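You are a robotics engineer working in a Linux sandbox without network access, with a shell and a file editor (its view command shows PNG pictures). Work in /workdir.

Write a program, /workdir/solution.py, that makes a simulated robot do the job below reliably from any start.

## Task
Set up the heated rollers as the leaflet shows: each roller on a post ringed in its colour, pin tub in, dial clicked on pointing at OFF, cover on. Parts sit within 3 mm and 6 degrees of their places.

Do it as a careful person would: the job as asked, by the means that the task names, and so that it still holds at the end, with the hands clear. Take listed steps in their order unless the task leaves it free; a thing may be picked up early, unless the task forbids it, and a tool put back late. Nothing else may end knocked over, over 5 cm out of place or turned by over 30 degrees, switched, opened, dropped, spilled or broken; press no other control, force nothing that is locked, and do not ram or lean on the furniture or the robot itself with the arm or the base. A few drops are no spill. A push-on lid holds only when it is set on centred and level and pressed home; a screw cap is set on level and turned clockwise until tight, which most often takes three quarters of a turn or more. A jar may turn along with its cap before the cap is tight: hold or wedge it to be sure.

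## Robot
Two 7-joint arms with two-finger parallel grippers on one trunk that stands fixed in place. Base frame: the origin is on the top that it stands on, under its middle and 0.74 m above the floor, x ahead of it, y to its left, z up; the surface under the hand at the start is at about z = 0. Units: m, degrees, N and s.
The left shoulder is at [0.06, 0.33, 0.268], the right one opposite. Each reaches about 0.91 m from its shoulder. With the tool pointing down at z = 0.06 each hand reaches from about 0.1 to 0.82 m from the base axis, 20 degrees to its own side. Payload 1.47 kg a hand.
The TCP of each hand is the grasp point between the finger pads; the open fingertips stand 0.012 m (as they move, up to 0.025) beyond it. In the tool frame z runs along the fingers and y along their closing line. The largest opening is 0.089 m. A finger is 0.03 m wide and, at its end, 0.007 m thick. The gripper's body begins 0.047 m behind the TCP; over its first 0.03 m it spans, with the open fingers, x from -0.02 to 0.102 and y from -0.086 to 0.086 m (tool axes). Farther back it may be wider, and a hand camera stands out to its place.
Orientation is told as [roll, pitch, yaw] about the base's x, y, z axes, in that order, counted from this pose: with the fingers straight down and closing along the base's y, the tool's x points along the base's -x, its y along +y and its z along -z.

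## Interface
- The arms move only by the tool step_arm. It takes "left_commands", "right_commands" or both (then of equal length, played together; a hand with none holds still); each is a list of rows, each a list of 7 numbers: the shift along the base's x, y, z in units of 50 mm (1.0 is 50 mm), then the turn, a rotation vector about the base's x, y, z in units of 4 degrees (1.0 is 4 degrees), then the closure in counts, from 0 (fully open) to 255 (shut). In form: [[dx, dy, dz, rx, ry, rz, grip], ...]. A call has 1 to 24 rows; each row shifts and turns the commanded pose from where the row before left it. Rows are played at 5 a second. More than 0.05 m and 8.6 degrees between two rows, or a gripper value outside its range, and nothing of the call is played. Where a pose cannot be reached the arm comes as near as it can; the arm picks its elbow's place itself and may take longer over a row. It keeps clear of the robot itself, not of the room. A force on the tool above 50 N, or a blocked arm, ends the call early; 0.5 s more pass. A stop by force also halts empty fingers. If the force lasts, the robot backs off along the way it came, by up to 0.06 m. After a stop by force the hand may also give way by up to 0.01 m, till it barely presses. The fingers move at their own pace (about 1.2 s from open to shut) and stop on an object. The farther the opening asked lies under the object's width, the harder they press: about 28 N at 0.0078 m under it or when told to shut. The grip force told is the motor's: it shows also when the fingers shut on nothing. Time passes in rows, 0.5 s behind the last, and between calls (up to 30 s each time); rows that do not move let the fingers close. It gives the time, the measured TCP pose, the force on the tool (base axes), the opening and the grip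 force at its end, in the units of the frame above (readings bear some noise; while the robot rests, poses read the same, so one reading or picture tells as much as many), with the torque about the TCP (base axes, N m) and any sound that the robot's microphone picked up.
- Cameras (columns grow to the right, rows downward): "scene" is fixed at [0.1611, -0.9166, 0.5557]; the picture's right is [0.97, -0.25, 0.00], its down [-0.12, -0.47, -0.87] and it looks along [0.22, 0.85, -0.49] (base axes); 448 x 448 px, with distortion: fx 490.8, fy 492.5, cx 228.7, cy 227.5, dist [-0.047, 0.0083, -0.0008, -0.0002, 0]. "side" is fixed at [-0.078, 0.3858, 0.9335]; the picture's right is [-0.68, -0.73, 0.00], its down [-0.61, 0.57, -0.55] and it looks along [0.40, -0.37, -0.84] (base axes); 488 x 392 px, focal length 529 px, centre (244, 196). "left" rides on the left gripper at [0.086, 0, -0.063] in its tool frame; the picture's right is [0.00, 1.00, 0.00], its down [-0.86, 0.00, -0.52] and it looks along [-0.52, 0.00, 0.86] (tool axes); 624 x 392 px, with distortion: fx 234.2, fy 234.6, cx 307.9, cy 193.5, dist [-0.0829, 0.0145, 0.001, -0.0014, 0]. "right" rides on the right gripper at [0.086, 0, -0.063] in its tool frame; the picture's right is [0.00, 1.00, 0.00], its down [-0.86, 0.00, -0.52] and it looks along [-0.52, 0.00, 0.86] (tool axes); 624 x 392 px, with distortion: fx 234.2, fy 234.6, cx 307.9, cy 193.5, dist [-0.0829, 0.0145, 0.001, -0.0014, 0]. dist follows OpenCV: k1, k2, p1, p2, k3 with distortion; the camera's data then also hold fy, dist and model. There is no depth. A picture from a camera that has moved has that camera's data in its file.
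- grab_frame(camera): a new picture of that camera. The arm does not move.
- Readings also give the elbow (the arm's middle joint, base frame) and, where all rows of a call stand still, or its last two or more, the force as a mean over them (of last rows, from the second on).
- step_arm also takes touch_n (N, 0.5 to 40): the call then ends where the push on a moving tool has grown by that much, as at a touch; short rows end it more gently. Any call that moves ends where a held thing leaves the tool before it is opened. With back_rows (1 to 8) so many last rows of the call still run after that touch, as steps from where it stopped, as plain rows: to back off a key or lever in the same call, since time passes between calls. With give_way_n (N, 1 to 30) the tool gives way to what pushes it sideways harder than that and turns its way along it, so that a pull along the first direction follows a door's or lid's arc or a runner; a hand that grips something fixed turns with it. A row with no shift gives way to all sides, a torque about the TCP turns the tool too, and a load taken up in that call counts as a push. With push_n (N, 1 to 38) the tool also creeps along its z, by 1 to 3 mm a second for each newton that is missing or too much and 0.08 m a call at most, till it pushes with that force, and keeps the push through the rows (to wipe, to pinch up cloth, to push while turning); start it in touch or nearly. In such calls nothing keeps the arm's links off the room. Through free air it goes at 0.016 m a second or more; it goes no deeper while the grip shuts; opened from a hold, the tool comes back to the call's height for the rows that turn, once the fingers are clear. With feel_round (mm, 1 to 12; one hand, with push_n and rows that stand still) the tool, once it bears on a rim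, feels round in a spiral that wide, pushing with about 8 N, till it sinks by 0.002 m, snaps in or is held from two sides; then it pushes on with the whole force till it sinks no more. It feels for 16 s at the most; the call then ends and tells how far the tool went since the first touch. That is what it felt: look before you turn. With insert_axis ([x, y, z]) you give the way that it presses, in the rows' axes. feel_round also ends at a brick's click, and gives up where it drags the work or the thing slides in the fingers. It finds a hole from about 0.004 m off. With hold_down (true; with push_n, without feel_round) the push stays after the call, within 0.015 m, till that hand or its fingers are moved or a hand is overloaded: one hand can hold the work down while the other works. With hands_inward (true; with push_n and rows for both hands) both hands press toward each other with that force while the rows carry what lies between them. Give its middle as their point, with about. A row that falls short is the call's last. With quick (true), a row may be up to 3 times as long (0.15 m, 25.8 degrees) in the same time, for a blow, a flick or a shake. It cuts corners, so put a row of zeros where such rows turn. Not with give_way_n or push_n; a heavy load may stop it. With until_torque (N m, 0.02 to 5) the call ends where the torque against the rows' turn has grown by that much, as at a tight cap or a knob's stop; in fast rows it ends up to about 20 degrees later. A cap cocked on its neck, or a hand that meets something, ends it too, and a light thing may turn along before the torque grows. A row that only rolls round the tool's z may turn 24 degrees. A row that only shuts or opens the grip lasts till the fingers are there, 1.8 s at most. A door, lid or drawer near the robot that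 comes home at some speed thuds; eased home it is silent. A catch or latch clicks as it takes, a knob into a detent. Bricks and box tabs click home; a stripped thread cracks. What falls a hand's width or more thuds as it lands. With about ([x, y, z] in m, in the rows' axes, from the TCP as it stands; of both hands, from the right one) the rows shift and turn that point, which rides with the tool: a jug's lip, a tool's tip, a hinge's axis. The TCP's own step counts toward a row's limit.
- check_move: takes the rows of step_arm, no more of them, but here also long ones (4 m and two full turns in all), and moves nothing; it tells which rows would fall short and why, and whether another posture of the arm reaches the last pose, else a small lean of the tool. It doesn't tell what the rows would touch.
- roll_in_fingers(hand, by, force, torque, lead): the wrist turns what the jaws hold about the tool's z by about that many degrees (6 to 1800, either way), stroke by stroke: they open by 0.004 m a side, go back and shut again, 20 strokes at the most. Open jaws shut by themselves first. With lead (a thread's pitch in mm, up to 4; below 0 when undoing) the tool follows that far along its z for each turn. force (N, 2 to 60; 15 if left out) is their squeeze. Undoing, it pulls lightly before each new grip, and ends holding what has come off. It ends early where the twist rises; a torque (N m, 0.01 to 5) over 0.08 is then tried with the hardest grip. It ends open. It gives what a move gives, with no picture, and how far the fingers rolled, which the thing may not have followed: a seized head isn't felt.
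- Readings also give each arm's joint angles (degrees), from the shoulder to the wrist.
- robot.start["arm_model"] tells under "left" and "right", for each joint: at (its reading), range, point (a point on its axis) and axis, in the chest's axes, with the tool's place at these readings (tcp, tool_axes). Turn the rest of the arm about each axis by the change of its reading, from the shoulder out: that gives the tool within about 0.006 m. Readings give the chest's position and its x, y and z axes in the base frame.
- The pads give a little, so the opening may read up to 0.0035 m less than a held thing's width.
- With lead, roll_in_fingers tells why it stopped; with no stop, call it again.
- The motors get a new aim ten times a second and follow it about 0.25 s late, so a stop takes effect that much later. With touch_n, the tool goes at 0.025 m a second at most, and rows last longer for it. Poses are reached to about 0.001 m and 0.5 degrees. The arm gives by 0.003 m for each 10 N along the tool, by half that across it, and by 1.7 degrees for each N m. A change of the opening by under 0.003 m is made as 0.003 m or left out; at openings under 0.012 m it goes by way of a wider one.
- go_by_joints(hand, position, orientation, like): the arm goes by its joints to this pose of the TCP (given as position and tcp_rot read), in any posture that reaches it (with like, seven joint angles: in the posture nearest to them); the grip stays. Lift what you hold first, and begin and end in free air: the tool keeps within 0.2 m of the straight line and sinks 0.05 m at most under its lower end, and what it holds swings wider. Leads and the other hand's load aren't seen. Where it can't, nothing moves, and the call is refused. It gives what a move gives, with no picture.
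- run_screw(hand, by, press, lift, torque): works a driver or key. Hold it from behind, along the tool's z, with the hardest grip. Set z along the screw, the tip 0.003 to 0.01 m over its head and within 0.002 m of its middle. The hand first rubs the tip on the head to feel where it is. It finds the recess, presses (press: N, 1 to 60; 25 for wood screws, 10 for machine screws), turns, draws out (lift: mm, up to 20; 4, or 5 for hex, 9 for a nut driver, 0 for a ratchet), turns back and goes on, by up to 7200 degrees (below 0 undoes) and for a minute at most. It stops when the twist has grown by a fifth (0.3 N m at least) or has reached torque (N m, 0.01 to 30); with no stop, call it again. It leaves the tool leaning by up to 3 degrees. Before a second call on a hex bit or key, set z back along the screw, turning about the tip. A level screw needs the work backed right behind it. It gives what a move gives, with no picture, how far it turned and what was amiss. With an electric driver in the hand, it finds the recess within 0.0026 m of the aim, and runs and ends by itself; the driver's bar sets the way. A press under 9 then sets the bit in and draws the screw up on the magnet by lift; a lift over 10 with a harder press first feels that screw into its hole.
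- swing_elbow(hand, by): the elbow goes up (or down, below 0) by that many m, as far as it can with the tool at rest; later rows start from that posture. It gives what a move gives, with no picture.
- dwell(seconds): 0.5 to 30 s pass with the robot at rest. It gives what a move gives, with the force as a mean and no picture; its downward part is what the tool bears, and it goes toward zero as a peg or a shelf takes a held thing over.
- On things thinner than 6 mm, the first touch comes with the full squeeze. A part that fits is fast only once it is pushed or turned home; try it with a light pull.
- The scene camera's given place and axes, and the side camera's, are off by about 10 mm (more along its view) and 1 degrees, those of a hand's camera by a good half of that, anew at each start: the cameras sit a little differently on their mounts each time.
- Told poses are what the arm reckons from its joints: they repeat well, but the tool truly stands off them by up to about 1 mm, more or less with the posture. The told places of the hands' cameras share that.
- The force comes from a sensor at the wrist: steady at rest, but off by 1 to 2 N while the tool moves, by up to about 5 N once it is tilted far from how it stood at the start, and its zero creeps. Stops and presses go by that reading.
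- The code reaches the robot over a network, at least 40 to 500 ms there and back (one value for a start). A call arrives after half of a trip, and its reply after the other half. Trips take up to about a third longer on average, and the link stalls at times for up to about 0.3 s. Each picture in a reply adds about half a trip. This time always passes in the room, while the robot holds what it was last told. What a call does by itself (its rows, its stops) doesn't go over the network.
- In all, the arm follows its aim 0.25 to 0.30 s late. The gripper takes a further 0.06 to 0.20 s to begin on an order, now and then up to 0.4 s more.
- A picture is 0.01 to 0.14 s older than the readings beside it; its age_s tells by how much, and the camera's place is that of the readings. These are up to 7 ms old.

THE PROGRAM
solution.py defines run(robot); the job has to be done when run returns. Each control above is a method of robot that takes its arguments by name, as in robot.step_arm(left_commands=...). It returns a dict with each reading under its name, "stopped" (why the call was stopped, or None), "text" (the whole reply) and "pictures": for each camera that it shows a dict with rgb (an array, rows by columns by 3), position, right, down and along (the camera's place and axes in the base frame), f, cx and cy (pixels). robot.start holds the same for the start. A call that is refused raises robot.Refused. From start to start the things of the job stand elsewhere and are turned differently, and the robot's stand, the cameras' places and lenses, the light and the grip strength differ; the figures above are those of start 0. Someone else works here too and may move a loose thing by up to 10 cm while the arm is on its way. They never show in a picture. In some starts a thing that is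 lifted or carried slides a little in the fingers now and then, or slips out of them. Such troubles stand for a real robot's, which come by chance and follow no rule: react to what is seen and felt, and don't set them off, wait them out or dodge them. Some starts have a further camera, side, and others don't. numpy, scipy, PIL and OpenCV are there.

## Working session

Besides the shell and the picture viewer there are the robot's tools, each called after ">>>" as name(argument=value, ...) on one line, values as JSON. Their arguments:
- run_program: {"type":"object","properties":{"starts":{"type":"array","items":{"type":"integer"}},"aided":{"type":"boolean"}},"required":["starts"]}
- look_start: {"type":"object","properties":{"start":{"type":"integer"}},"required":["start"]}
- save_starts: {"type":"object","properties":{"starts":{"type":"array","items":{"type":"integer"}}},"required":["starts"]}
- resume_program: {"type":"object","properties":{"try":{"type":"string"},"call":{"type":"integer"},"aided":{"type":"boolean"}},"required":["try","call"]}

Start 0 reads:
clock: 0.0
left_position: [0.3658, 0.3286, 0.3171]
left_tcp_rot: [0.2, 0.1, -0.1]
left_contact_force: [0.0, 0.0, 0.0]
left_wrist_torque: [0.0, 0.0, 0.0]
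left_gripper_width: 0.089
left_grasp_force: 0.0
left_joint angles: [64.4, -51.8, -40.8, 130.5, -31.0, 93.1, -145.6]
left_elbow: [0.002, 0.5299, 0.481]
right_position: [0.4623, -0.0335, 0.363]
right_tcp_rot: [0.0, -0.1, 0.0]
right_contact_force: [0.0, 0.0, 0.0]
right_wrist_torque: [0.0, 0.0, 0.0]
right_gripper_width: 0.089
right_grasp_force: 0.1
right_joint angles: [23.8, 4.9, 13.4, 89.1, -1.2, 86.1, -142.7]
right_elbow: [0.1249, -0.288, 0.5559]
chest position: [-0.0001, 0.0, 0.268]
chest axes: [[1.0, 0.0, 0.0], [0.0, 1.0, 0.0], [0.0, 0.0, 1.0]]
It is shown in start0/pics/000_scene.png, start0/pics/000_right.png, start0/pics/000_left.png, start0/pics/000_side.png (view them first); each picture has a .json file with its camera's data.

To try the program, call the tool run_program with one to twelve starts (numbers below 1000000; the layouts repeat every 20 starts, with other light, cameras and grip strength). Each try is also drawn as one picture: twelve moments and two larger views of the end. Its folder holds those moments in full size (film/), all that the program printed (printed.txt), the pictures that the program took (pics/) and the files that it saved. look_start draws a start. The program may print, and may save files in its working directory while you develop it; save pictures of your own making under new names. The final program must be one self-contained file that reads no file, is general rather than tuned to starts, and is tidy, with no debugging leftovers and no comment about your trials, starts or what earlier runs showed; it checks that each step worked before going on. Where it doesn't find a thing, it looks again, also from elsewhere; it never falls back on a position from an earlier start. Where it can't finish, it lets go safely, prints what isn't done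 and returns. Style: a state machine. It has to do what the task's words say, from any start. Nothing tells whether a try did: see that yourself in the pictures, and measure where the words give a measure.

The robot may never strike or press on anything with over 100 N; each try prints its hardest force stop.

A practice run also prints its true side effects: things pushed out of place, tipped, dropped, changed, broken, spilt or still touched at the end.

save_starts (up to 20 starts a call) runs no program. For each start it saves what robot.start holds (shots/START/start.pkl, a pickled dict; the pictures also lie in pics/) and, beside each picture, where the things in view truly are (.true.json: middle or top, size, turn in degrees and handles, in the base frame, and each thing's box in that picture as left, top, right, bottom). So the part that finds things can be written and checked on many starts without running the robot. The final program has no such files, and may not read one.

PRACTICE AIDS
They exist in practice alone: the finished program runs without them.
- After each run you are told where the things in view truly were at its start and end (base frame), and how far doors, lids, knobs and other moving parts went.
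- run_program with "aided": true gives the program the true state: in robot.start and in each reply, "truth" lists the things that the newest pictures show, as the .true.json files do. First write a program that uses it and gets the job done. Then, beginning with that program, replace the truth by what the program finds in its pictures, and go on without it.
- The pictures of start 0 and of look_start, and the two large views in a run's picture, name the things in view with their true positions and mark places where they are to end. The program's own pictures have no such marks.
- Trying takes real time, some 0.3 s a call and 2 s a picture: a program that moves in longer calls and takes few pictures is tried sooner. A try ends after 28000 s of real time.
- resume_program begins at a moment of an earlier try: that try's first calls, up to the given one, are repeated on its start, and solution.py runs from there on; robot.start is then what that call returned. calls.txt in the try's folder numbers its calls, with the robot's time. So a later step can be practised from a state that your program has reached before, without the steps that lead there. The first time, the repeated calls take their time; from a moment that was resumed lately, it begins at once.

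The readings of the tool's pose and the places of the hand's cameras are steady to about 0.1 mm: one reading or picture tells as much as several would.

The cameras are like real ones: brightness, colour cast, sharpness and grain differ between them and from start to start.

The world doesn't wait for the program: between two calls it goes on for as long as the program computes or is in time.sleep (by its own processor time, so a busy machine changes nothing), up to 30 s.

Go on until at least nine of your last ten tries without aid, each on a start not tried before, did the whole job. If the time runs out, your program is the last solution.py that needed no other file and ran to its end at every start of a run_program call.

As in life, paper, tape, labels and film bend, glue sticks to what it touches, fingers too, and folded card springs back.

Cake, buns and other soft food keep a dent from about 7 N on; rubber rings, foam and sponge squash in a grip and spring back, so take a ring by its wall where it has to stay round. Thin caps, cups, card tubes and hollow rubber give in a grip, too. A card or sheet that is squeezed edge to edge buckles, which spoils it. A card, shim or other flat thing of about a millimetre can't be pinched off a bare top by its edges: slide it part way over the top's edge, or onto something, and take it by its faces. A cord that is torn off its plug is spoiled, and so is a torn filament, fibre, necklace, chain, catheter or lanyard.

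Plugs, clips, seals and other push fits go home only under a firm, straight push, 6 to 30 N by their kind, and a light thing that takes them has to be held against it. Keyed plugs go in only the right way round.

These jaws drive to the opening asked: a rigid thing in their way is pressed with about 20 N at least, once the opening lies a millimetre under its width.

```bash
cd /workdir; ls -laR . | head -50; cat start0/pics/*.json; nproc; free -g; python3 -c "import cv2, scipy, numpy; print(cv2.__version__, scipy.__version__, numpy.__version__)"; pip list 2>/dev/null | head -100
```

```text
.:
total 16
drwxr-xr-x  4 agent agent 4096 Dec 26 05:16 .
drwxr-xr-x 22 root  root  4096 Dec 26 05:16 ..
drwxr-xr-x  2 agent agent 4096 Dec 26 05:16 pics
drwxr-xr-x  3 agent agent 4096 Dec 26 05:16 start0

./pics:
total 8
drwxr-xr-x 2 agent agent 4096 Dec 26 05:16 .
drwxr-xr-x 4 agent agent 4096 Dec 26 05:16 ..

./start0:
total 12
drwxr-xr-x 3 agent agent 4096 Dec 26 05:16 .
drwxr-xr-x 4 agent agent 4096 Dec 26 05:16 ..
drwxr-xr-x 2 agent agent 4096 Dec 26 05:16 pics

./start0/pics:
total 1356
drwxr-xr-x 2 agent agent   4096 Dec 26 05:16 .
drwxr-xr-x 3 agent agent   4096 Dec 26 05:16 ..
-rw-r--r-- 1 agent agent    273 Jan  1  1970 000_left.json
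-rw-r--r-- 1 agent agent 351272 Jan  1  1970 000_left.png
-rw-r--r-- 1 agent agent    275 Jan  1  1970 000_right.json
-rw-r--r-- 1 agent agent 349332 Jan  1  1970 000_right.png
-rw-r--r-- 1 agent agent    278 Jan  1  1970 000_scene.json
-rw-r--r-- 1 agent agent 321684 Jan  1  1970 000_scene.png
-rw-r--r-- 1 agent agent    198 Jan  1  1970 000_side.json
-rw-r--r-- 1 agent agent 333682 Jan  1  1970 000_side.png
{"position": [0.2801, 0.3292, 0.3804], "right": [0.0016, 1.0, 0.0028], "down": [0.8573, -0.0028, 0.5148], "along": [0.5147, 0.0016, -0.8573], "f": 234.2, "cx": 307.9, "cy": 193.5, "fy": 234.6, "dist": [-0.0829, 0.0145, 0.001, -0.0014, 0], "model": "radial", "age_s": 0.022}{"position": [0.3756, -0.0327, 0.4262], "right": [-0.0006, 1.0, -0.0012], "down": [0.8554, 0.0011, 0.5179], "along": [0.5179, -0.0007, -0.8554], "f": 234.2, "cx": 307.9, "cy": 193.5, "fy": 234.6, "dist": [-0.0829, 0.0145, 0.001, -0.0014, 0], "model": "radial", "age_s": 0.03}{"position": [0.1611, -0.9166, 0.5557], "right": [0.9686, -0.2487, 0.0], "down": [-0.1212, -0.4722, -0.8731], "along": [0.2171, 0.8457, -0.4875], "f": 490.8, "cx": 228.7, "cy": 227.5, "fy": 492.5, "dist": [-0.047, 0.0083, -0.0008, -0.0002, 0], "model": "radial", "age_s": 0.026}{"position": [-0.078, 0.3858, 0.9335], "right": [-0.6822, -0.7311, 0.0], "down": [-0.6114, 0.5705, -0.5483], "along": [0.4009, -0.3741, -0.8363], "f": 529.2, "cx": 244.0, "cy": 196.0, "age_s": 0.02}2
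               total        used        free      shared  buff/cache   available
Mem:               3           0           3           0           0           3
Swap:              0           0           0
4.12.0 1.16.1 2.3.5
```

View /workdir/start0/pics/000_scene.png

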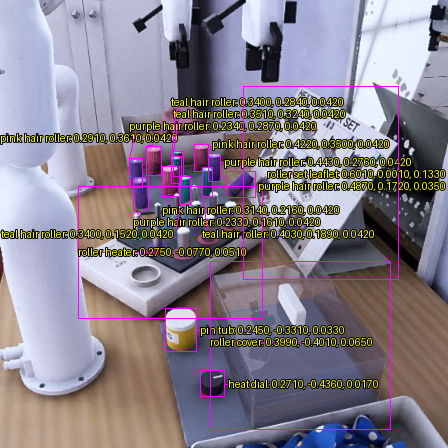

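View /workdir/start0/pics/000_right.png

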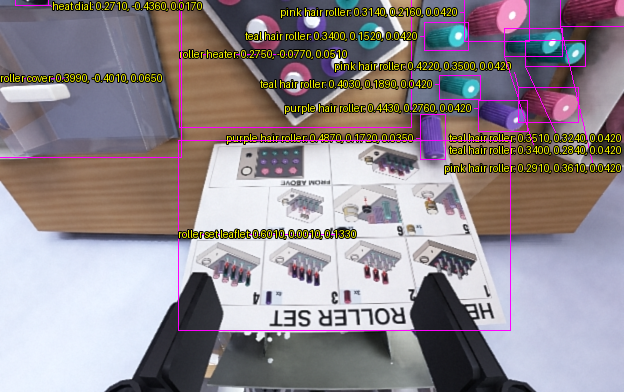

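View /workdir/start0/pics/000_left.png

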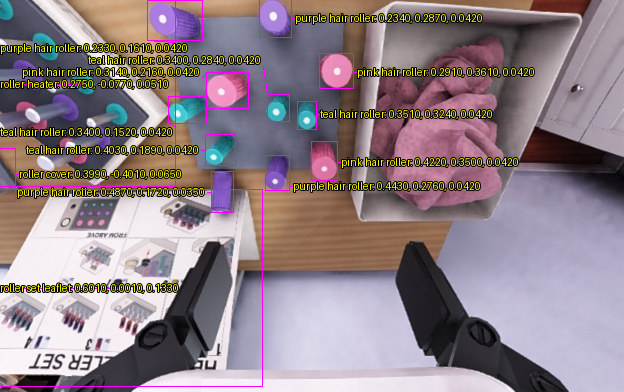

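View /workdir/start0/pics/000_side.png

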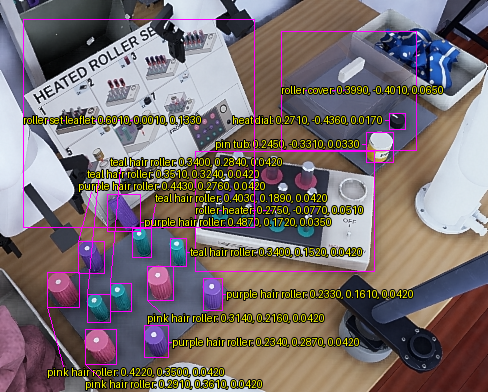

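>>> save_starts(starts=[0,1,2,3,4,5,6,7,8,9,10,11,12,13,14,15,16,17,18,19])

```text
shots/0: start.pkl, pics/000_scene.true.json, pics/000_right.true.json, pics/000_left.true.json, pics/000_side.true.json
shots/1: start.pkl, pics/000_scene.true.json, pics/000_right.true.json, pics/000_left.true.json, pics/000_side.true.json
shots/2: start.pkl, pics/000_scene.true.json, pics/000_right.true.json, pics/000_left.true.json, pics/000_side.true.json
shots/3: start.pkl, pics/000_scene.true.json, pics/000_right.true.json, pics/000_left.true.json, pics/000_side.true.json
shots/4: start.pkl, pics/000_scene.true.json, pics/000_right.true.json, pics/000_left.true.json, pics/000_side.true.json
shots/5: start.pkl, pics/000_scene.true.json, pics/000_right.true.json, pics/000_left.true.json, pics/000_side.true.json
shots/6: start.pkl, pics/000_scene.true.json, pics/000_right.true.json, pics/000_left.true.json, pics/000_side.true.json
shots/7: start.pkl, pics/000_scene.true.json, pics/000_right.true.json, pics/000_left.true.json, pics/000_side.true.json
shots/8: start.pkl, pics/000_scene.true.json, pics/000_right.true.json, pics/000_left.true.json, pics/000_side.true.json
shots/9: start.pkl, pics/000_scene.true.json, pics/000_right.true.json, pics/000_left.true.json, pics/000_side.true.json
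shots/10: start.pkl, pics/000_scene.true.json, pics/000_right.true.json, pics/000_left.true.json, pics/000_side.true.json
shots/11: start.pkl, pics/000_scene.true.json, pics/000_right.true.json, pics/000_left.true.json, pics/000_side.true.json
shots/12: start.pkl, pics/000_scene.true.json, pics/000_right.true.json, pics/000_left.true.json, pics/000_side.true.json
shots/13: start.pkl, pics/000_scene.true.json, pics/000_right.true.json, pics/000_left.true.json, pics/000_side.true.json
shots/14: start.pkl, pics/000_scene.true.json, pics/000_right.true.json, pics/000_left.true.json, pics/000_side.true.json
shots/15: start.pkl, pics/000_scene.true.json, pics/000_right.true.json, pics/000_left.true.json, pics/000_side.true.json
shots/16: start.pkl, pics/000_scene.true.json, pics/000_right.true.json, pics/000_left.true.json, pics/000_side.true.json
shots/17: start.pkl, pics/000_scene.true.json, pics/000_right.true.json, pics/000_left.true.json, pics/000_side.true.json
shots/18: start.pkl, pics/000_scene.true.json, pics/000_right.true.json, pics/000_left.true.json, pics/000_side.true.json
shots/19: start.pkl, pics/000_scene.true.json, pics/000_right.true.json, pics/000_left.true.json, pics/000_side.true.json
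```

```bash
cd /workdir; ls shots/0 shots/0/pics shots/1/pics; for f in shots/0/pics/*.true.json; do echo $f; python3 -m json.tool --compact $f; done; python3 -c "
import pickle
d=pickle.load(open('shots/0/start.pkl','rb'))
for k,v in d.items():
    if k=='pictures':
        for c,p in v.items(): print(c,{kk:(vv if kk!='rgb' else vv.shape) for kk,vv in p.items()})
    else: print(k,repr(v))
"
```

```text
shots/0:
pics
start.pkl

shots/0/pics:
000_left.json
000_left.png
000_left.true.json
000_right.json
000_right.png
000_right.true.json
000_scene.json
000_scene.png
000_scene.true.json
000_side.json
000_side.png
000_side.true.json

shots/1/pics:
000_left.json
000_left.png
000_left.true.json
000_right.json
000_right.png
000_right.true.json
000_scene.json
000_scene.png
000_scene.true.json
000_side.json
000_side.png
000_side.true.json
shots/0/pics/000_left.true.json
{"time_s":0.0,"things":[{"name":"roller heater","centre":[0.275,-0.077,0.051],"size":[0.335,0.205,0.102],"yaw":-144.0,"tilt":0,"foot_top_z":[0.0,0.102],"box":[-15,-13,175,186]},{"name":"pink hair roller","centre":[0.422,0.35,0.042],"size":[0.038,0.038,0.068],"yaw":-90.0,"tilt":0,"foot_top_z":[0.008,0.076],"box":[311,141,337,180]},{"name":"pink hair roller","centre":[0.314,0.216,0.042],"size":[0.038,0.038,0.068],"yaw":170.0,"tilt":0,"foot_top_z":[0.008,0.076],"box":[206,72,248,108]},{"name":"pink hair roller","centre":[0.291,0.361,0.042],"size":[0.038,0.038,0.068],"yaw":159.0,"tilt":0,"foot_top_z":[0.008,0.076],"box":[319,53,353,88]},{"name":"purple hair roller","centre":[0.443,0.276,0.042],"size":[0.032,0.032,0.068],"yaw":28.0,"tilt":0,"foot_top_z":[0.008,0.076],"box":[265,155,289,190]},{"name":"purple hair roller","centre":[0.487,0.172,0.035],"size":[0.032,0.032,0.068],"yaw":5.0,"tilt":48,"foot_top_z":[-0.001,0.07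],"box":[211,171,233,212]},{"name":"purple hair roller","centre":[0.234,0.287,0.042],"size":[0.032,0.032,0.068],"yaw":-10.0,"tilt":0,"foot_top_z":[0.008,0.076],"box":[259,-1,291,37]},{"name":"purple hair roller","centre":[0.233,0.161,0.042],"size":[0.032,0.032,0.068],"yaw":18.0,"tilt":0,"foot_top_z":[0.008,0.076],"box":[147,0,202,40]},{"name":"teal hair roller","centre":[0.403,0.189,0.042],"size":[0.025,0.025,0.068],"yaw":-146.0,"tilt":0,"foot_top_z":[0.008,0.076],"box":[205,134,235,165]},{"name":"teal hair roller","centre":[0.351,0.324,0.042],"size":[0.025,0.025,0.068],"yaw":-173.0,"tilt":0,"foot_top_z":[0.008,0.076],"box":[297,101,316,129]},{"name":"teal hair roller","centre":[0.34,0.152,0.042],"size":[0.025,0.025,0.068],"yaw":-90.0,"tilt":0,"foot_top_z":[0.008,0.076],"box":[168,96,206,123]},{"name":"teal hair roller","centre":[0.34,0.284,0.042],"size":[0.025,0.025,0.068],"yaw":-90.0,"tilt":0,"foot_top_z":[0.008,0.076],"box":[267,94,289,121]},{"name":"pin tub","centre":[0.245,-0.331,0.033],"size":[0.048,0.048,0.05],"yaw":-90.0,"tilt":0,"foot_top_z":[0.008,0.058]},{"name":"roller cover","centre":[0.399,-0.401,0.065],"size":[0.24,0.19,0.113],"yaw":-90.0,"tilt":0,"foot_top_z":[0.008,0.121],"box":[-15,148,15,201]},{"name":"heat dial","centre":[0.271,-0.436,0.017],"size":[0.034,0.033,0.018],"yaw":-87.0,"tilt":0,"foot_top_z":[0.008,0.026]},{"name":"roller set leaflet","centre":[0.601,0.001,0.133],"size":[0.42,0.193,0.265],"yaw":-88.0,"tilt":0,"foot_top_z":[0.0,0.265],"box":[-16,189,262,386]}]}
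shots/0/pics/000_right.true.json
{"time_s":0.0,"things":[{"name":"roller heater","centre":[0.275,-0.077,0.051],"size":[0.335,0.205,0.102],"yaw":-144.0,"tilt":0,"foot_top_z":[0.0,0.102],"box":[179,-15,411,127]},{"name":"pink hair roller","centre":[0.422,0.35,0.042],"size":[0.038,0.038,0.068],"yaw":-90.0,"tilt":0,"foot_top_z":[0.008,0.076],"box":[518,87,578,122]},{"name":"pink hair roller","centre":[0.314,0.216,0.042],"size":[0.038,0.038,0.068],"yaw":170.0,"tilt":0,"foot_top_z":[0.008,0.076],"box":[464,-7,529,41]},{"name":"pink hair roller","centre":[0.291,0.361,0.042],"size":[0.038,0.038,0.068],"yaw":159.0,"tilt":0,"foot_top_z":[0.008,0.076],"box":[560,-5,625,26]},{"name":"purple hair roller","centre":[0.443,0.276,0.042],"size":[0.032,0.032,0.068],"yaw":28.0,"tilt":0,"foot_top_z":[0.008,0.076],"box":[478,100,527,131]},{"name":"purple hair roller","centre":[0.487,0.172,0.035],"size":[0.032,0.032,0.068],"yaw":5.0,"tilt":48,"foot_top_z":[-0.001,0.07],"box":[420,114,445,159]},{"name":"purple hair roller","centre":[0.234,0.287,0.042],"size":[0.032,0.032,0.068],"yaw":-10.0,"tilt":0,"foot_top_z":[0.008,0.076]},{"name":"purple hair roller","centre":[0.233,0.161,0.042],"size":[0.032,0.032,0.068],"yaw":18.0,"tilt":0,"foot_top_z":[0.008,0.076]},{"name":"teal hair roller","centre":[0.403,0.189,0.042],"size":[0.025,0.025,0.068],"yaw":-146.0,"tilt":0,"foot_top_z":[0.008,0.076],"box":[439,75,480,99]},{"name":"teal hair roller","centre":[0.351,0.324,0.042],"size":[0.025,0.025,0.068],"yaw":-173.0,"tilt":0,"foot_top_z":[0.008,0.076],"box":[525,40,585,66]},{"name":"teal hair roller","centre":[0.34,0.152,0.042],"size":[0.025,0.025,0.068],"yaw":-90.0,"tilt":0,"foot_top_z":[0.008,0.076],"box":[424,22,468,50]},{"name":"teal hair roller","centre":[0.34,0.284,0.042],"size":[0.025,0.025,0.068],"yaw":-90.0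,"tilt":0,"foot_top_z":[0.008,0.076],"box":[504,28,562,56]},{"name":"pin tub","centre":[0.245,-0.331,0.033],"size":[0.048,0.048,0.05],"yaw":-90.0,"tilt":0,"foot_top_z":[0.008,0.058]},{"name":"roller cover","centre":[0.399,-0.401,0.065],"size":[0.24,0.19,0.113],"yaw":-90.0,"tilt":0,"foot_top_z":[0.008,0.121],"box":[-15,-4,181,157]},{"name":"heat dial","centre":[0.271,-0.436,0.017],"size":[0.034,0.033,0.018],"yaw":-87.0,"tilt":0,"foot_top_z":[0.008,0.026],"box":[15,-6,48,7]},{"name":"roller set leaflet","centre":[0.601,0.001,0.133],"size":[0.42,0.193,0.265],"yaw":-88.0,"tilt":0,"foot_top_z":[0.0,0.265],"box":[178,140,510,330]}]}
shots/0/pics/000_scene.true.json
{"time_s":0.0,"things":[{"name":"roller heater","centre":[0.275,-0.077,0.051],"size":[0.335,0.205,0.102],"yaw":-144.0,"tilt":0,"foot_top_z":[0.0,0.102],"box":[78,186,262,318]},{"name":"pink hair roller","centre":[0.422,0.35,0.042],"size":[0.038,0.038,0.068],"yaw":-90.0,"tilt":0,"foot_top_z":[0.008,0.076],"box":[194,144,208,171]},{"name":"pink hair roller","centre":[0.314,0.216,0.042],"size":[0.038,0.038,0.068],"yaw":170.0,"tilt":0,"foot_top_z":[0.008,0.076],"box":[162,166,179,196]},{"name":"pink hair roller","centre":[0.291,0.361,0.042],"size":[0.038,0.038,0.068],"yaw":159.0,"tilt":0,"foot_top_z":[0.008,0.076],"box":[146,146,161,175]},{"name":"purple hair roller","centre":[0.443,0.276,0.042],"size":[0.032,0.032,0.068],"yaw":28.0,"tilt":0,"foot_top_z":[0.008,0.076],"box":[208,153,220,181]},{"name":"purple hair roller","centre":[0.487,0.172,0.035],"size":[0.032,0.032,0.068],"yaw":5.0,"tilt":48,"foot_top_z":[-0.001,0.07],"box":[226,171,255,197]},{"name":"purple hair roller","centre":[0.234,0.287,0.042],"size":[0.032,0.032,0.068],"yaw":-10.0,"tilt":0,"foot_top_z":[0.008,0.076],"box":[129,158,142,187]},{"name":"purple hair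 roller","centre":[0.233,0.161,0.042],"size":[0.032,0.032,0.068],"yaw":18.0,"tilt":0,"foot_top_z":[0.008,0.076],"box":[133,177,148,209]},{"name":"teal hair roller","centre":[0.403,0.189,0.042],"size":[0.025,0.025,0.068],"yaw":-146.0,"tilt":0,"foot_top_z":[0.008,0.076],"box":[202,167,212,196]},{"name":"teal hair roller","centre":[0.351,0.324,0.042],"size":[0.025,0.025,0.068],"yaw":-173.0,"tilt":0,"foot_top_z":[0.008,0.076],"box":[173,151,183,176]},{"name":"teal hair roller","centre":[0.34,0.152,0.042],"size":[0.025,0.025,0.068],"yaw":-90.0,"tilt":0,"foot_top_z":[0.008,0.076],"box":[180,176,190,204]},{"name":"teal hair roller","centre":[0.34,0.284,0.042],"size":[0.025,0.025,0.068],"yaw":-90.0,"tilt":0,"foot_top_z":[0.008,0.076],"box":[171,156,181,183]},{"name":"pin tub","centre":[0.245,-0.331,0.033],"size":[0.048,0.048,0.05],"yaw":-90.0,"tilt":0,"foot_top_z":[0.008,0.058],"box":[165,308,196,351]},{"name":"roller cover","centre":[0.399,-0.401,0.065],"size":[0.24,0.19,0.113],"yaw":-90.0,"tilt":0,"foot_top_z":[0.008,0.121],"box":[210,261,390,429]},{"name":"heat dial","centre":[0.271,-0.436,0.017],"size":[0.034,0.033,0.018],"yaw":-87.0,"tilt":0,"foot_top_z":[0.008,0.026],"box":[200,370,224,396]},{"name":"roller set leaflet","centre":[0.601,0.001,0.133],"size":[0.42,0.193,0.265],"yaw":-88.0,"tilt":0,"foot_top_z":[0.0,0.265],"box":[243,86,398,279]}]}
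shots/0/pics/000_side.true.json
{"time_s":0.0,"things":[{"name":"roller heater","centre":[0.275,-0.077,0.051],"size":[0.335,0.205,0.102],"yaw":-144.0,"tilt":0,"foot_top_z":[0.0,0.102],"box":[195,151,374,271]},{"name":"pink hair roller","centre":[0.422,0.35,0.042],"size":[0.038,0.038,0.068],"yaw":-90.0,"tilt":0,"foot_top_z":[0.008,0.076],"box":[47,272,79,307]},{"name":"pink hair roller","centre":[0.314,0.216,0.042],"size":[0.038,0.038,0.068],"yaw":170.0,"tilt":0,"foot_top_z":[0.008,0.076],"box":[147,266,173,300]},{"name":"pink hair roller","centre":[0.291,0.361,0.042],"size":[0.038,0.038,0.068],"yaw":159.0,"tilt":0,"foot_top_z":[0.008,0.076],"box":[85,329,116,364]},{"name":"purple hair roller","centre":[0.443,0.276,0.042],"size":[0.032,0.032,0.068],"yaw":28.0,"tilt":0,"foot_top_z":[0.008,0.076],"box":[78,241,104,273]},{"name":"purple hair roller","centre":[0.487,0.172,0.035],"size":[0.032,0.032,0.068],"yaw":5.0,"tilt":48,"foot_top_z":[-0.001,0.07],"box":[107,194,140,231]},{"name":"purple hair roller","centre":[0.234,0.287,0.042],"size":[0.032,0.032,0.068],"yaw":-10.0,"tilt":0,"foot_top_z":[0.008,0.076],"box":[144,325,168,357]},{"name":"purple hair roller","centre":[0.233,0.161,0.042],"size":[0.032,0.032,0.068],"yaw":18.0,"tilt":0,"foot_top_z":[0.008,0.076],"box":[203,278,222,310]},{"name":"teal hair roller","centre":[0.403,0.189,0.042],"size":[0.025,0.025,0.068],"yaw":-146.0,"tilt":0,"foot_top_z":[0.008,0.076],"box":[132,228,151,257]},{"name":"teal hair roller","centre":[0.351,0.324,0.042],"size":[0.025,0.025,0.068],"yaw":-173.0,"tilt":0,"foot_top_z":[0.008,0.076],"box":[87,294,110,322]},{"name":"teal hair roller","centre":[0.34,0.152,0.042],"size":[0.025,0.025,0.068],"yaw":-90.0,"tilt":0,"foot_top_z":[0.008,0.076],"box":[170,238,186,266]},{"name":"teal hair roller","centre":[0.34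,0.284,0.042],"size":[0.025,0.025,0.068],"yaw":-90.0,"tilt":0,"foot_top_z":[0.008,0.076],"box":[110,283,131,311]},{"name":"pin tub","centre":[0.245,-0.331,0.033],"size":[0.048,0.048,0.05],"yaw":-90.0,"tilt":0,"foot_top_z":[0.008,0.058],"box":[366,132,393,162]},{"name":"roller cover","centre":[0.399,-0.401,0.065],"size":[0.24,0.19,0.113],"yaw":-90.0,"tilt":0,"foot_top_z":[0.008,0.121],"box":[281,31,416,150]},{"name":"heat dial","centre":[0.271,-0.436,0.017],"size":[0.034,0.033,0.018],"yaw":-87.0,"tilt":0,"foot_top_z":[0.008,0.026],"box":[389,113,405,129]},{"name":"roller set leaflet","centre":[0.601,0.001,0.133],"size":[0.42,0.193,0.265],"yaw":-88.0,"tilt":0,"foot_top_z":[0.0,0.265],"box":[23,19,254,227]}]}
stopped None
text 'clock: 0.0\nleft_position: [0.3658, 0.3286, 0.3171]\nleft_tcp_rot: [0.2, 0.1, -0.1]\nleft_contact_force: [0.0, 0.0, 0.0]\nleft_wrist_torque: [0.0, 0.0, 0.0]\nleft_gripper_width: 0.089\nleft_grasp_force: 0.0\nleft_joint angles: [64.4, -51.8, -40.8, 130.5, -31.0, 93.1, -145.6]\nleft_elbow: [0.002, 0.5299, 0.481]\nright_position: [0.4623, -0.0335, 0.363]\nright_tcp_rot: [0.0, -0.1, 0.0]\nright_contact_force: [0.0, 0.0, 0.0]\nright_wrist_torque: [0.0, 0.0, 0.0]\nright_gripper_width: 0.089\nright_grasp_force: 0.1\nright_joint angles: [23.8, 4.9, 13.4, 89.1, -1.2, 86.1, -142.7]\nright_elbow: [0.1249, -0.288, 0.5559]\nchest position: [-0.0001, 0.0, 0.268]\nchest axes: [[1.0, 0.0, 0.0], [0.0, 1.0, 0.0], [0.0, 0.0, 1.0]]'
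clock 0.0
left_position [0.3658, 0.3286, 0.3171]
left_tcp_rot [0.2, 0.1, -0.1]
left_contact_force [0.0, 0.0, 0.0]
left_wrist_torque [0.0, 0.0, 0.0]
left_gripper_width 0.089
left_grasp_force 0.0
left_joint angles [64.4, -51.8, -40.8, 130.5, -31.0, 93.1, -145.6]
left_elbow [0.002, 0.5299, 0.481]
right_position [0.4623, -0.0335, 0.363]
right_tcp_rot [0.0, -0.1, 0.0]
right_contact_force [0.0, 0.0, 0.0]
right_wrist_torque [0.0, 0.0, 0.0]
right_gripper_width 0.089
right_grasp_force 0.1
right_joint angles [23.8, 4.9, 13.4, 89.1, -1.2, 86.1, -142.7]
right_elbow [0.1249, -0.288, 0.5559]
chest position [-0.0001, 0.0, 0.268]
chest axes [[1.0, 0.0, 0.0], [0.0, 1.0, 0.0], [0.0, 0.0, 1.0]]
scene {'position': array([ 0.1611, -0.9166,  0.5557]), 'right': array([ 0.9686, -0.2487,  0.    ]), 'down': array([-0.1212, -0.4722, -0.8731]), 'along': array([ 0.2171,  0.8457, -0.4875]), 'f': 490.8, 'cx': 228.7, 'cy': 227.5, 'fy': 492.5, 'dist': array([-0.047 ,  0.0083, -0.0008, -0.0002,  0.    ]), 'model': 'radial', 'age_s': 0.026, 'rgb': (448, 448, 3)}
right {'position': array([ 0.3756, -0.0327,  0.4262]), 'right': array([-6.0e-04,  1.0e+00, -1.2e-03]), 'down': array([0.8554, 0.0011, 0.5179]), 'along': array([ 5.179e-01, -7.000e-04, -8.554e-01]), 'f': 234.2, 'cx': 307.9, 'cy': 193.5, 'fy': 234.6, 'dist': array([-0.0829,  0.0145,  0.001 , -0.0014,  0.    ]), 'model': 'radial', 'age_s': 0.03, 'rgb': (392, 624, 3)}
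left {'position': array([0.2801, 0.3292, 0.3804]), 'right': array([0.0016, 1.    , 0.0028]), 'down': array([ 0.8573, -0.0028,  0.5148]), 'along': array([ 0.5147,  0.0016, -0.8573]), 'f': 234.2, 'cx': 307.9, 'cy': 193.5, 'fy': 234.6, 'dist': array([-0.0829,  0.0145,  0.001 , -0.0014,  0.    ]), 'model': 'radial', 'age_s': 0.022, 'rgb': (392, 624, 3)}
side {'position': array([-0.078 ,  0.3858,  0.9335]), 'right': array([-0.6822, -0.7311,  0.    ]), 'down': array([-0.6114,  0.5705, -0.5483]), 'along': array([ 0.4009, -0.3741, -0.8363]), 'f': 529.2, 'cx': 244.0, 'cy': 196.0, 'age_s': 0.02, 'rgb': (392, 488, 3)}
arm_model {'left': {'at': [64.4, -51.77, -40.81, 130.48, -31.01, 93.12, -145.58], 'range': [[-175.0, 175.0], [-116.0, 118.0], [-175.0, 175.0], [-3.0, 181.0], [-175.0, 175.0], [-95.0, 178.0], [-175.0, 175.0]], 'point': [[0.06, 0.33, 0.0], [0.06, 0.33, 0.0], [-0.0394, 0.5376, 0.1814], [0.0021, 0.5302, 0.2126], [0.3037, 0.3709, 0.2962], [0.3037, 0.3709, 0.2962], [0.3661, 0.3282, 0.1989]], 'axis': [[0.0, 0.0, -1.0], [0.9019, 0.432, 0.0], [0.3394, -0.7084, -0.6189], [0.5078, 0.6918, -0.5134], [-0.8226, 0.5664, -0.0504], [0.5671, 0.8237, 0.0013], [0.0025, -0.0033, 1.0]], 'slides': [False, False, False, False, False, False, False], 'tcp': [0.3657, 0.3287, 0.0491], 'tool_axes': [[-1.0, 0.0023, 0.0025], [0.0023, 1.0, 0.0033], [-0.0025, 0.0033, -1.0]]}, 'right': {'at': [23.8, 4.9, 13.44, 89.09, -1.2, 86.12, -142.71], 'range': [[-175.0, 175.0], [-116.0, 118.0], [-175.0, 175.0], [-3.0, 181.0], [-175.0, 175.0], [-95.0, 178.0], [-175.0, 175.0]], 'point': [[0.06, -0.33, 0.0], [0.06, -0.33, 0.0], [0.0829, -0.3199, 0.292], [0.1245, -0.2882, 0.2876], [0.4015, -0.0793, 0.3419], [0.4015, -0.0793, 0.3419], [0.4621, -0.0334, 0.245]], 'axis': [[0.0, 0.0, 1.0], [-0.4035, 0.915, 0.0], [0.0781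, 0.0344, 0.9964], [-0.6044, 0.7964, 0.0198], [0.794, 0.6042, -0.0672], [-0.6057, 0.7957, -0.0011], [0.0011, -0.0005, -1.0]], 'slides': [False, False, False, False, False, False, False], 'tcp': [0.4622, -0.0334, 0.0952], 'tool_axes': [[-1.0, 0.0003, -0.0011], [0.0003, 1.0, -0.0005], [0.0011, -0.0005, -1.0]]}}
```

```bash
cd /workdir; mkdir -p dev view; cat > dev/mont.py <<'E'
import sys, cv2, numpy as np
def mont(files, out, cols=3, scale=1.0, interp=cv2.INTER_CUBIC):
    ims=[cv2.imread(f) if isinstance(f,str) else f for f in files]
    ims=[cv2.resize(i,None,fx=scale,fy=scale,interpolation=interp if scale>=1 else cv2.INTER_AREA) for i in ims if i is not None]
    h=max(i.shape[0] for i in ims); w=max(i.shape[1] for i in ims)
    rows=(len(ims)+cols-1)//cols
    M=np.zeros((rows*h,cols*w,3),np.uint8)
    for k,i in enumerate(ims):
        r,c=divmod(k,cols); M[r*h:r*h+i.shape[0],c*w:c*w+i.shape[1]]=i
    cv2.imwrite(out,M)
if __name__=='__main__':
    mont(sys.argv[4:],sys.argv[1],int(sys.argv[2]),float(sys.argv[3]))
E
python3 dev/mont.py view/a.png 2 2 shots/0/pics/000_scene.png shots/0/pics/000_side.png
python3 dev/mont.py view/b.png 1 2.5 shots/0/pics/000_right.png
python3 - <<'E'
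import json,glob
for s in range(20):
    T={}
    th=json.load(open(f'/workdir/shots/{s}/pics/000_scene.true.json'))['things']
    print('== start',s, len(th))
    print('  '+' | '.join(f"{t['name'].replace(' hair roller','')[:12]} {t['centre'][0]:.3f},{t['centre'][1]:.3f},{t['centre'][2]:.3f} y{t['yaw']:.0f}"+(f" TILT{t['tilt']}" if t['tilt'] else '')+(f" sz{t['size']}" if 'hair' not in t['name'] else '') for t in th if 'hair' not in t['name'] or t['tilt']))
    from collections import Counter
    print('  ',Counter((t['name'].replace(' hair roller',''),tuple(t['size'])) for t in th if 'hair' in t['name']))
E
```

```text
== start 0 16
  roller heate 0.275,-0.077,0.051 y-144 sz[0.335, 0.205, 0.102] | purple 0.487,0.172,0.035 y5 TILT48 | pin tub 0.245,-0.331,0.033 y-90 sz[0.048, 0.048, 0.05] | roller cover 0.399,-0.401,0.065 y-90 sz[0.24, 0.19, 0.113] | heat dial 0.271,-0.436,0.017 y-87 sz[0.034, 0.033, 0.018] | roller set l 0.601,0.001,0.133 y-88 sz[0.42, 0.193, 0.265]
   Counter({('purple', (0.032, 0.032, 0.068)): 4, ('teal', (0.025, 0.025, 0.068)): 4, ('pink', (0.038, 0.038, 0.068)): 3})
== start 1 16Traceback (most recent call last):
  File "<stdin>", line 6, in <module>
  File "<stdin>", line 6, in <genexpr>
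KeyError: 'yaw'
```

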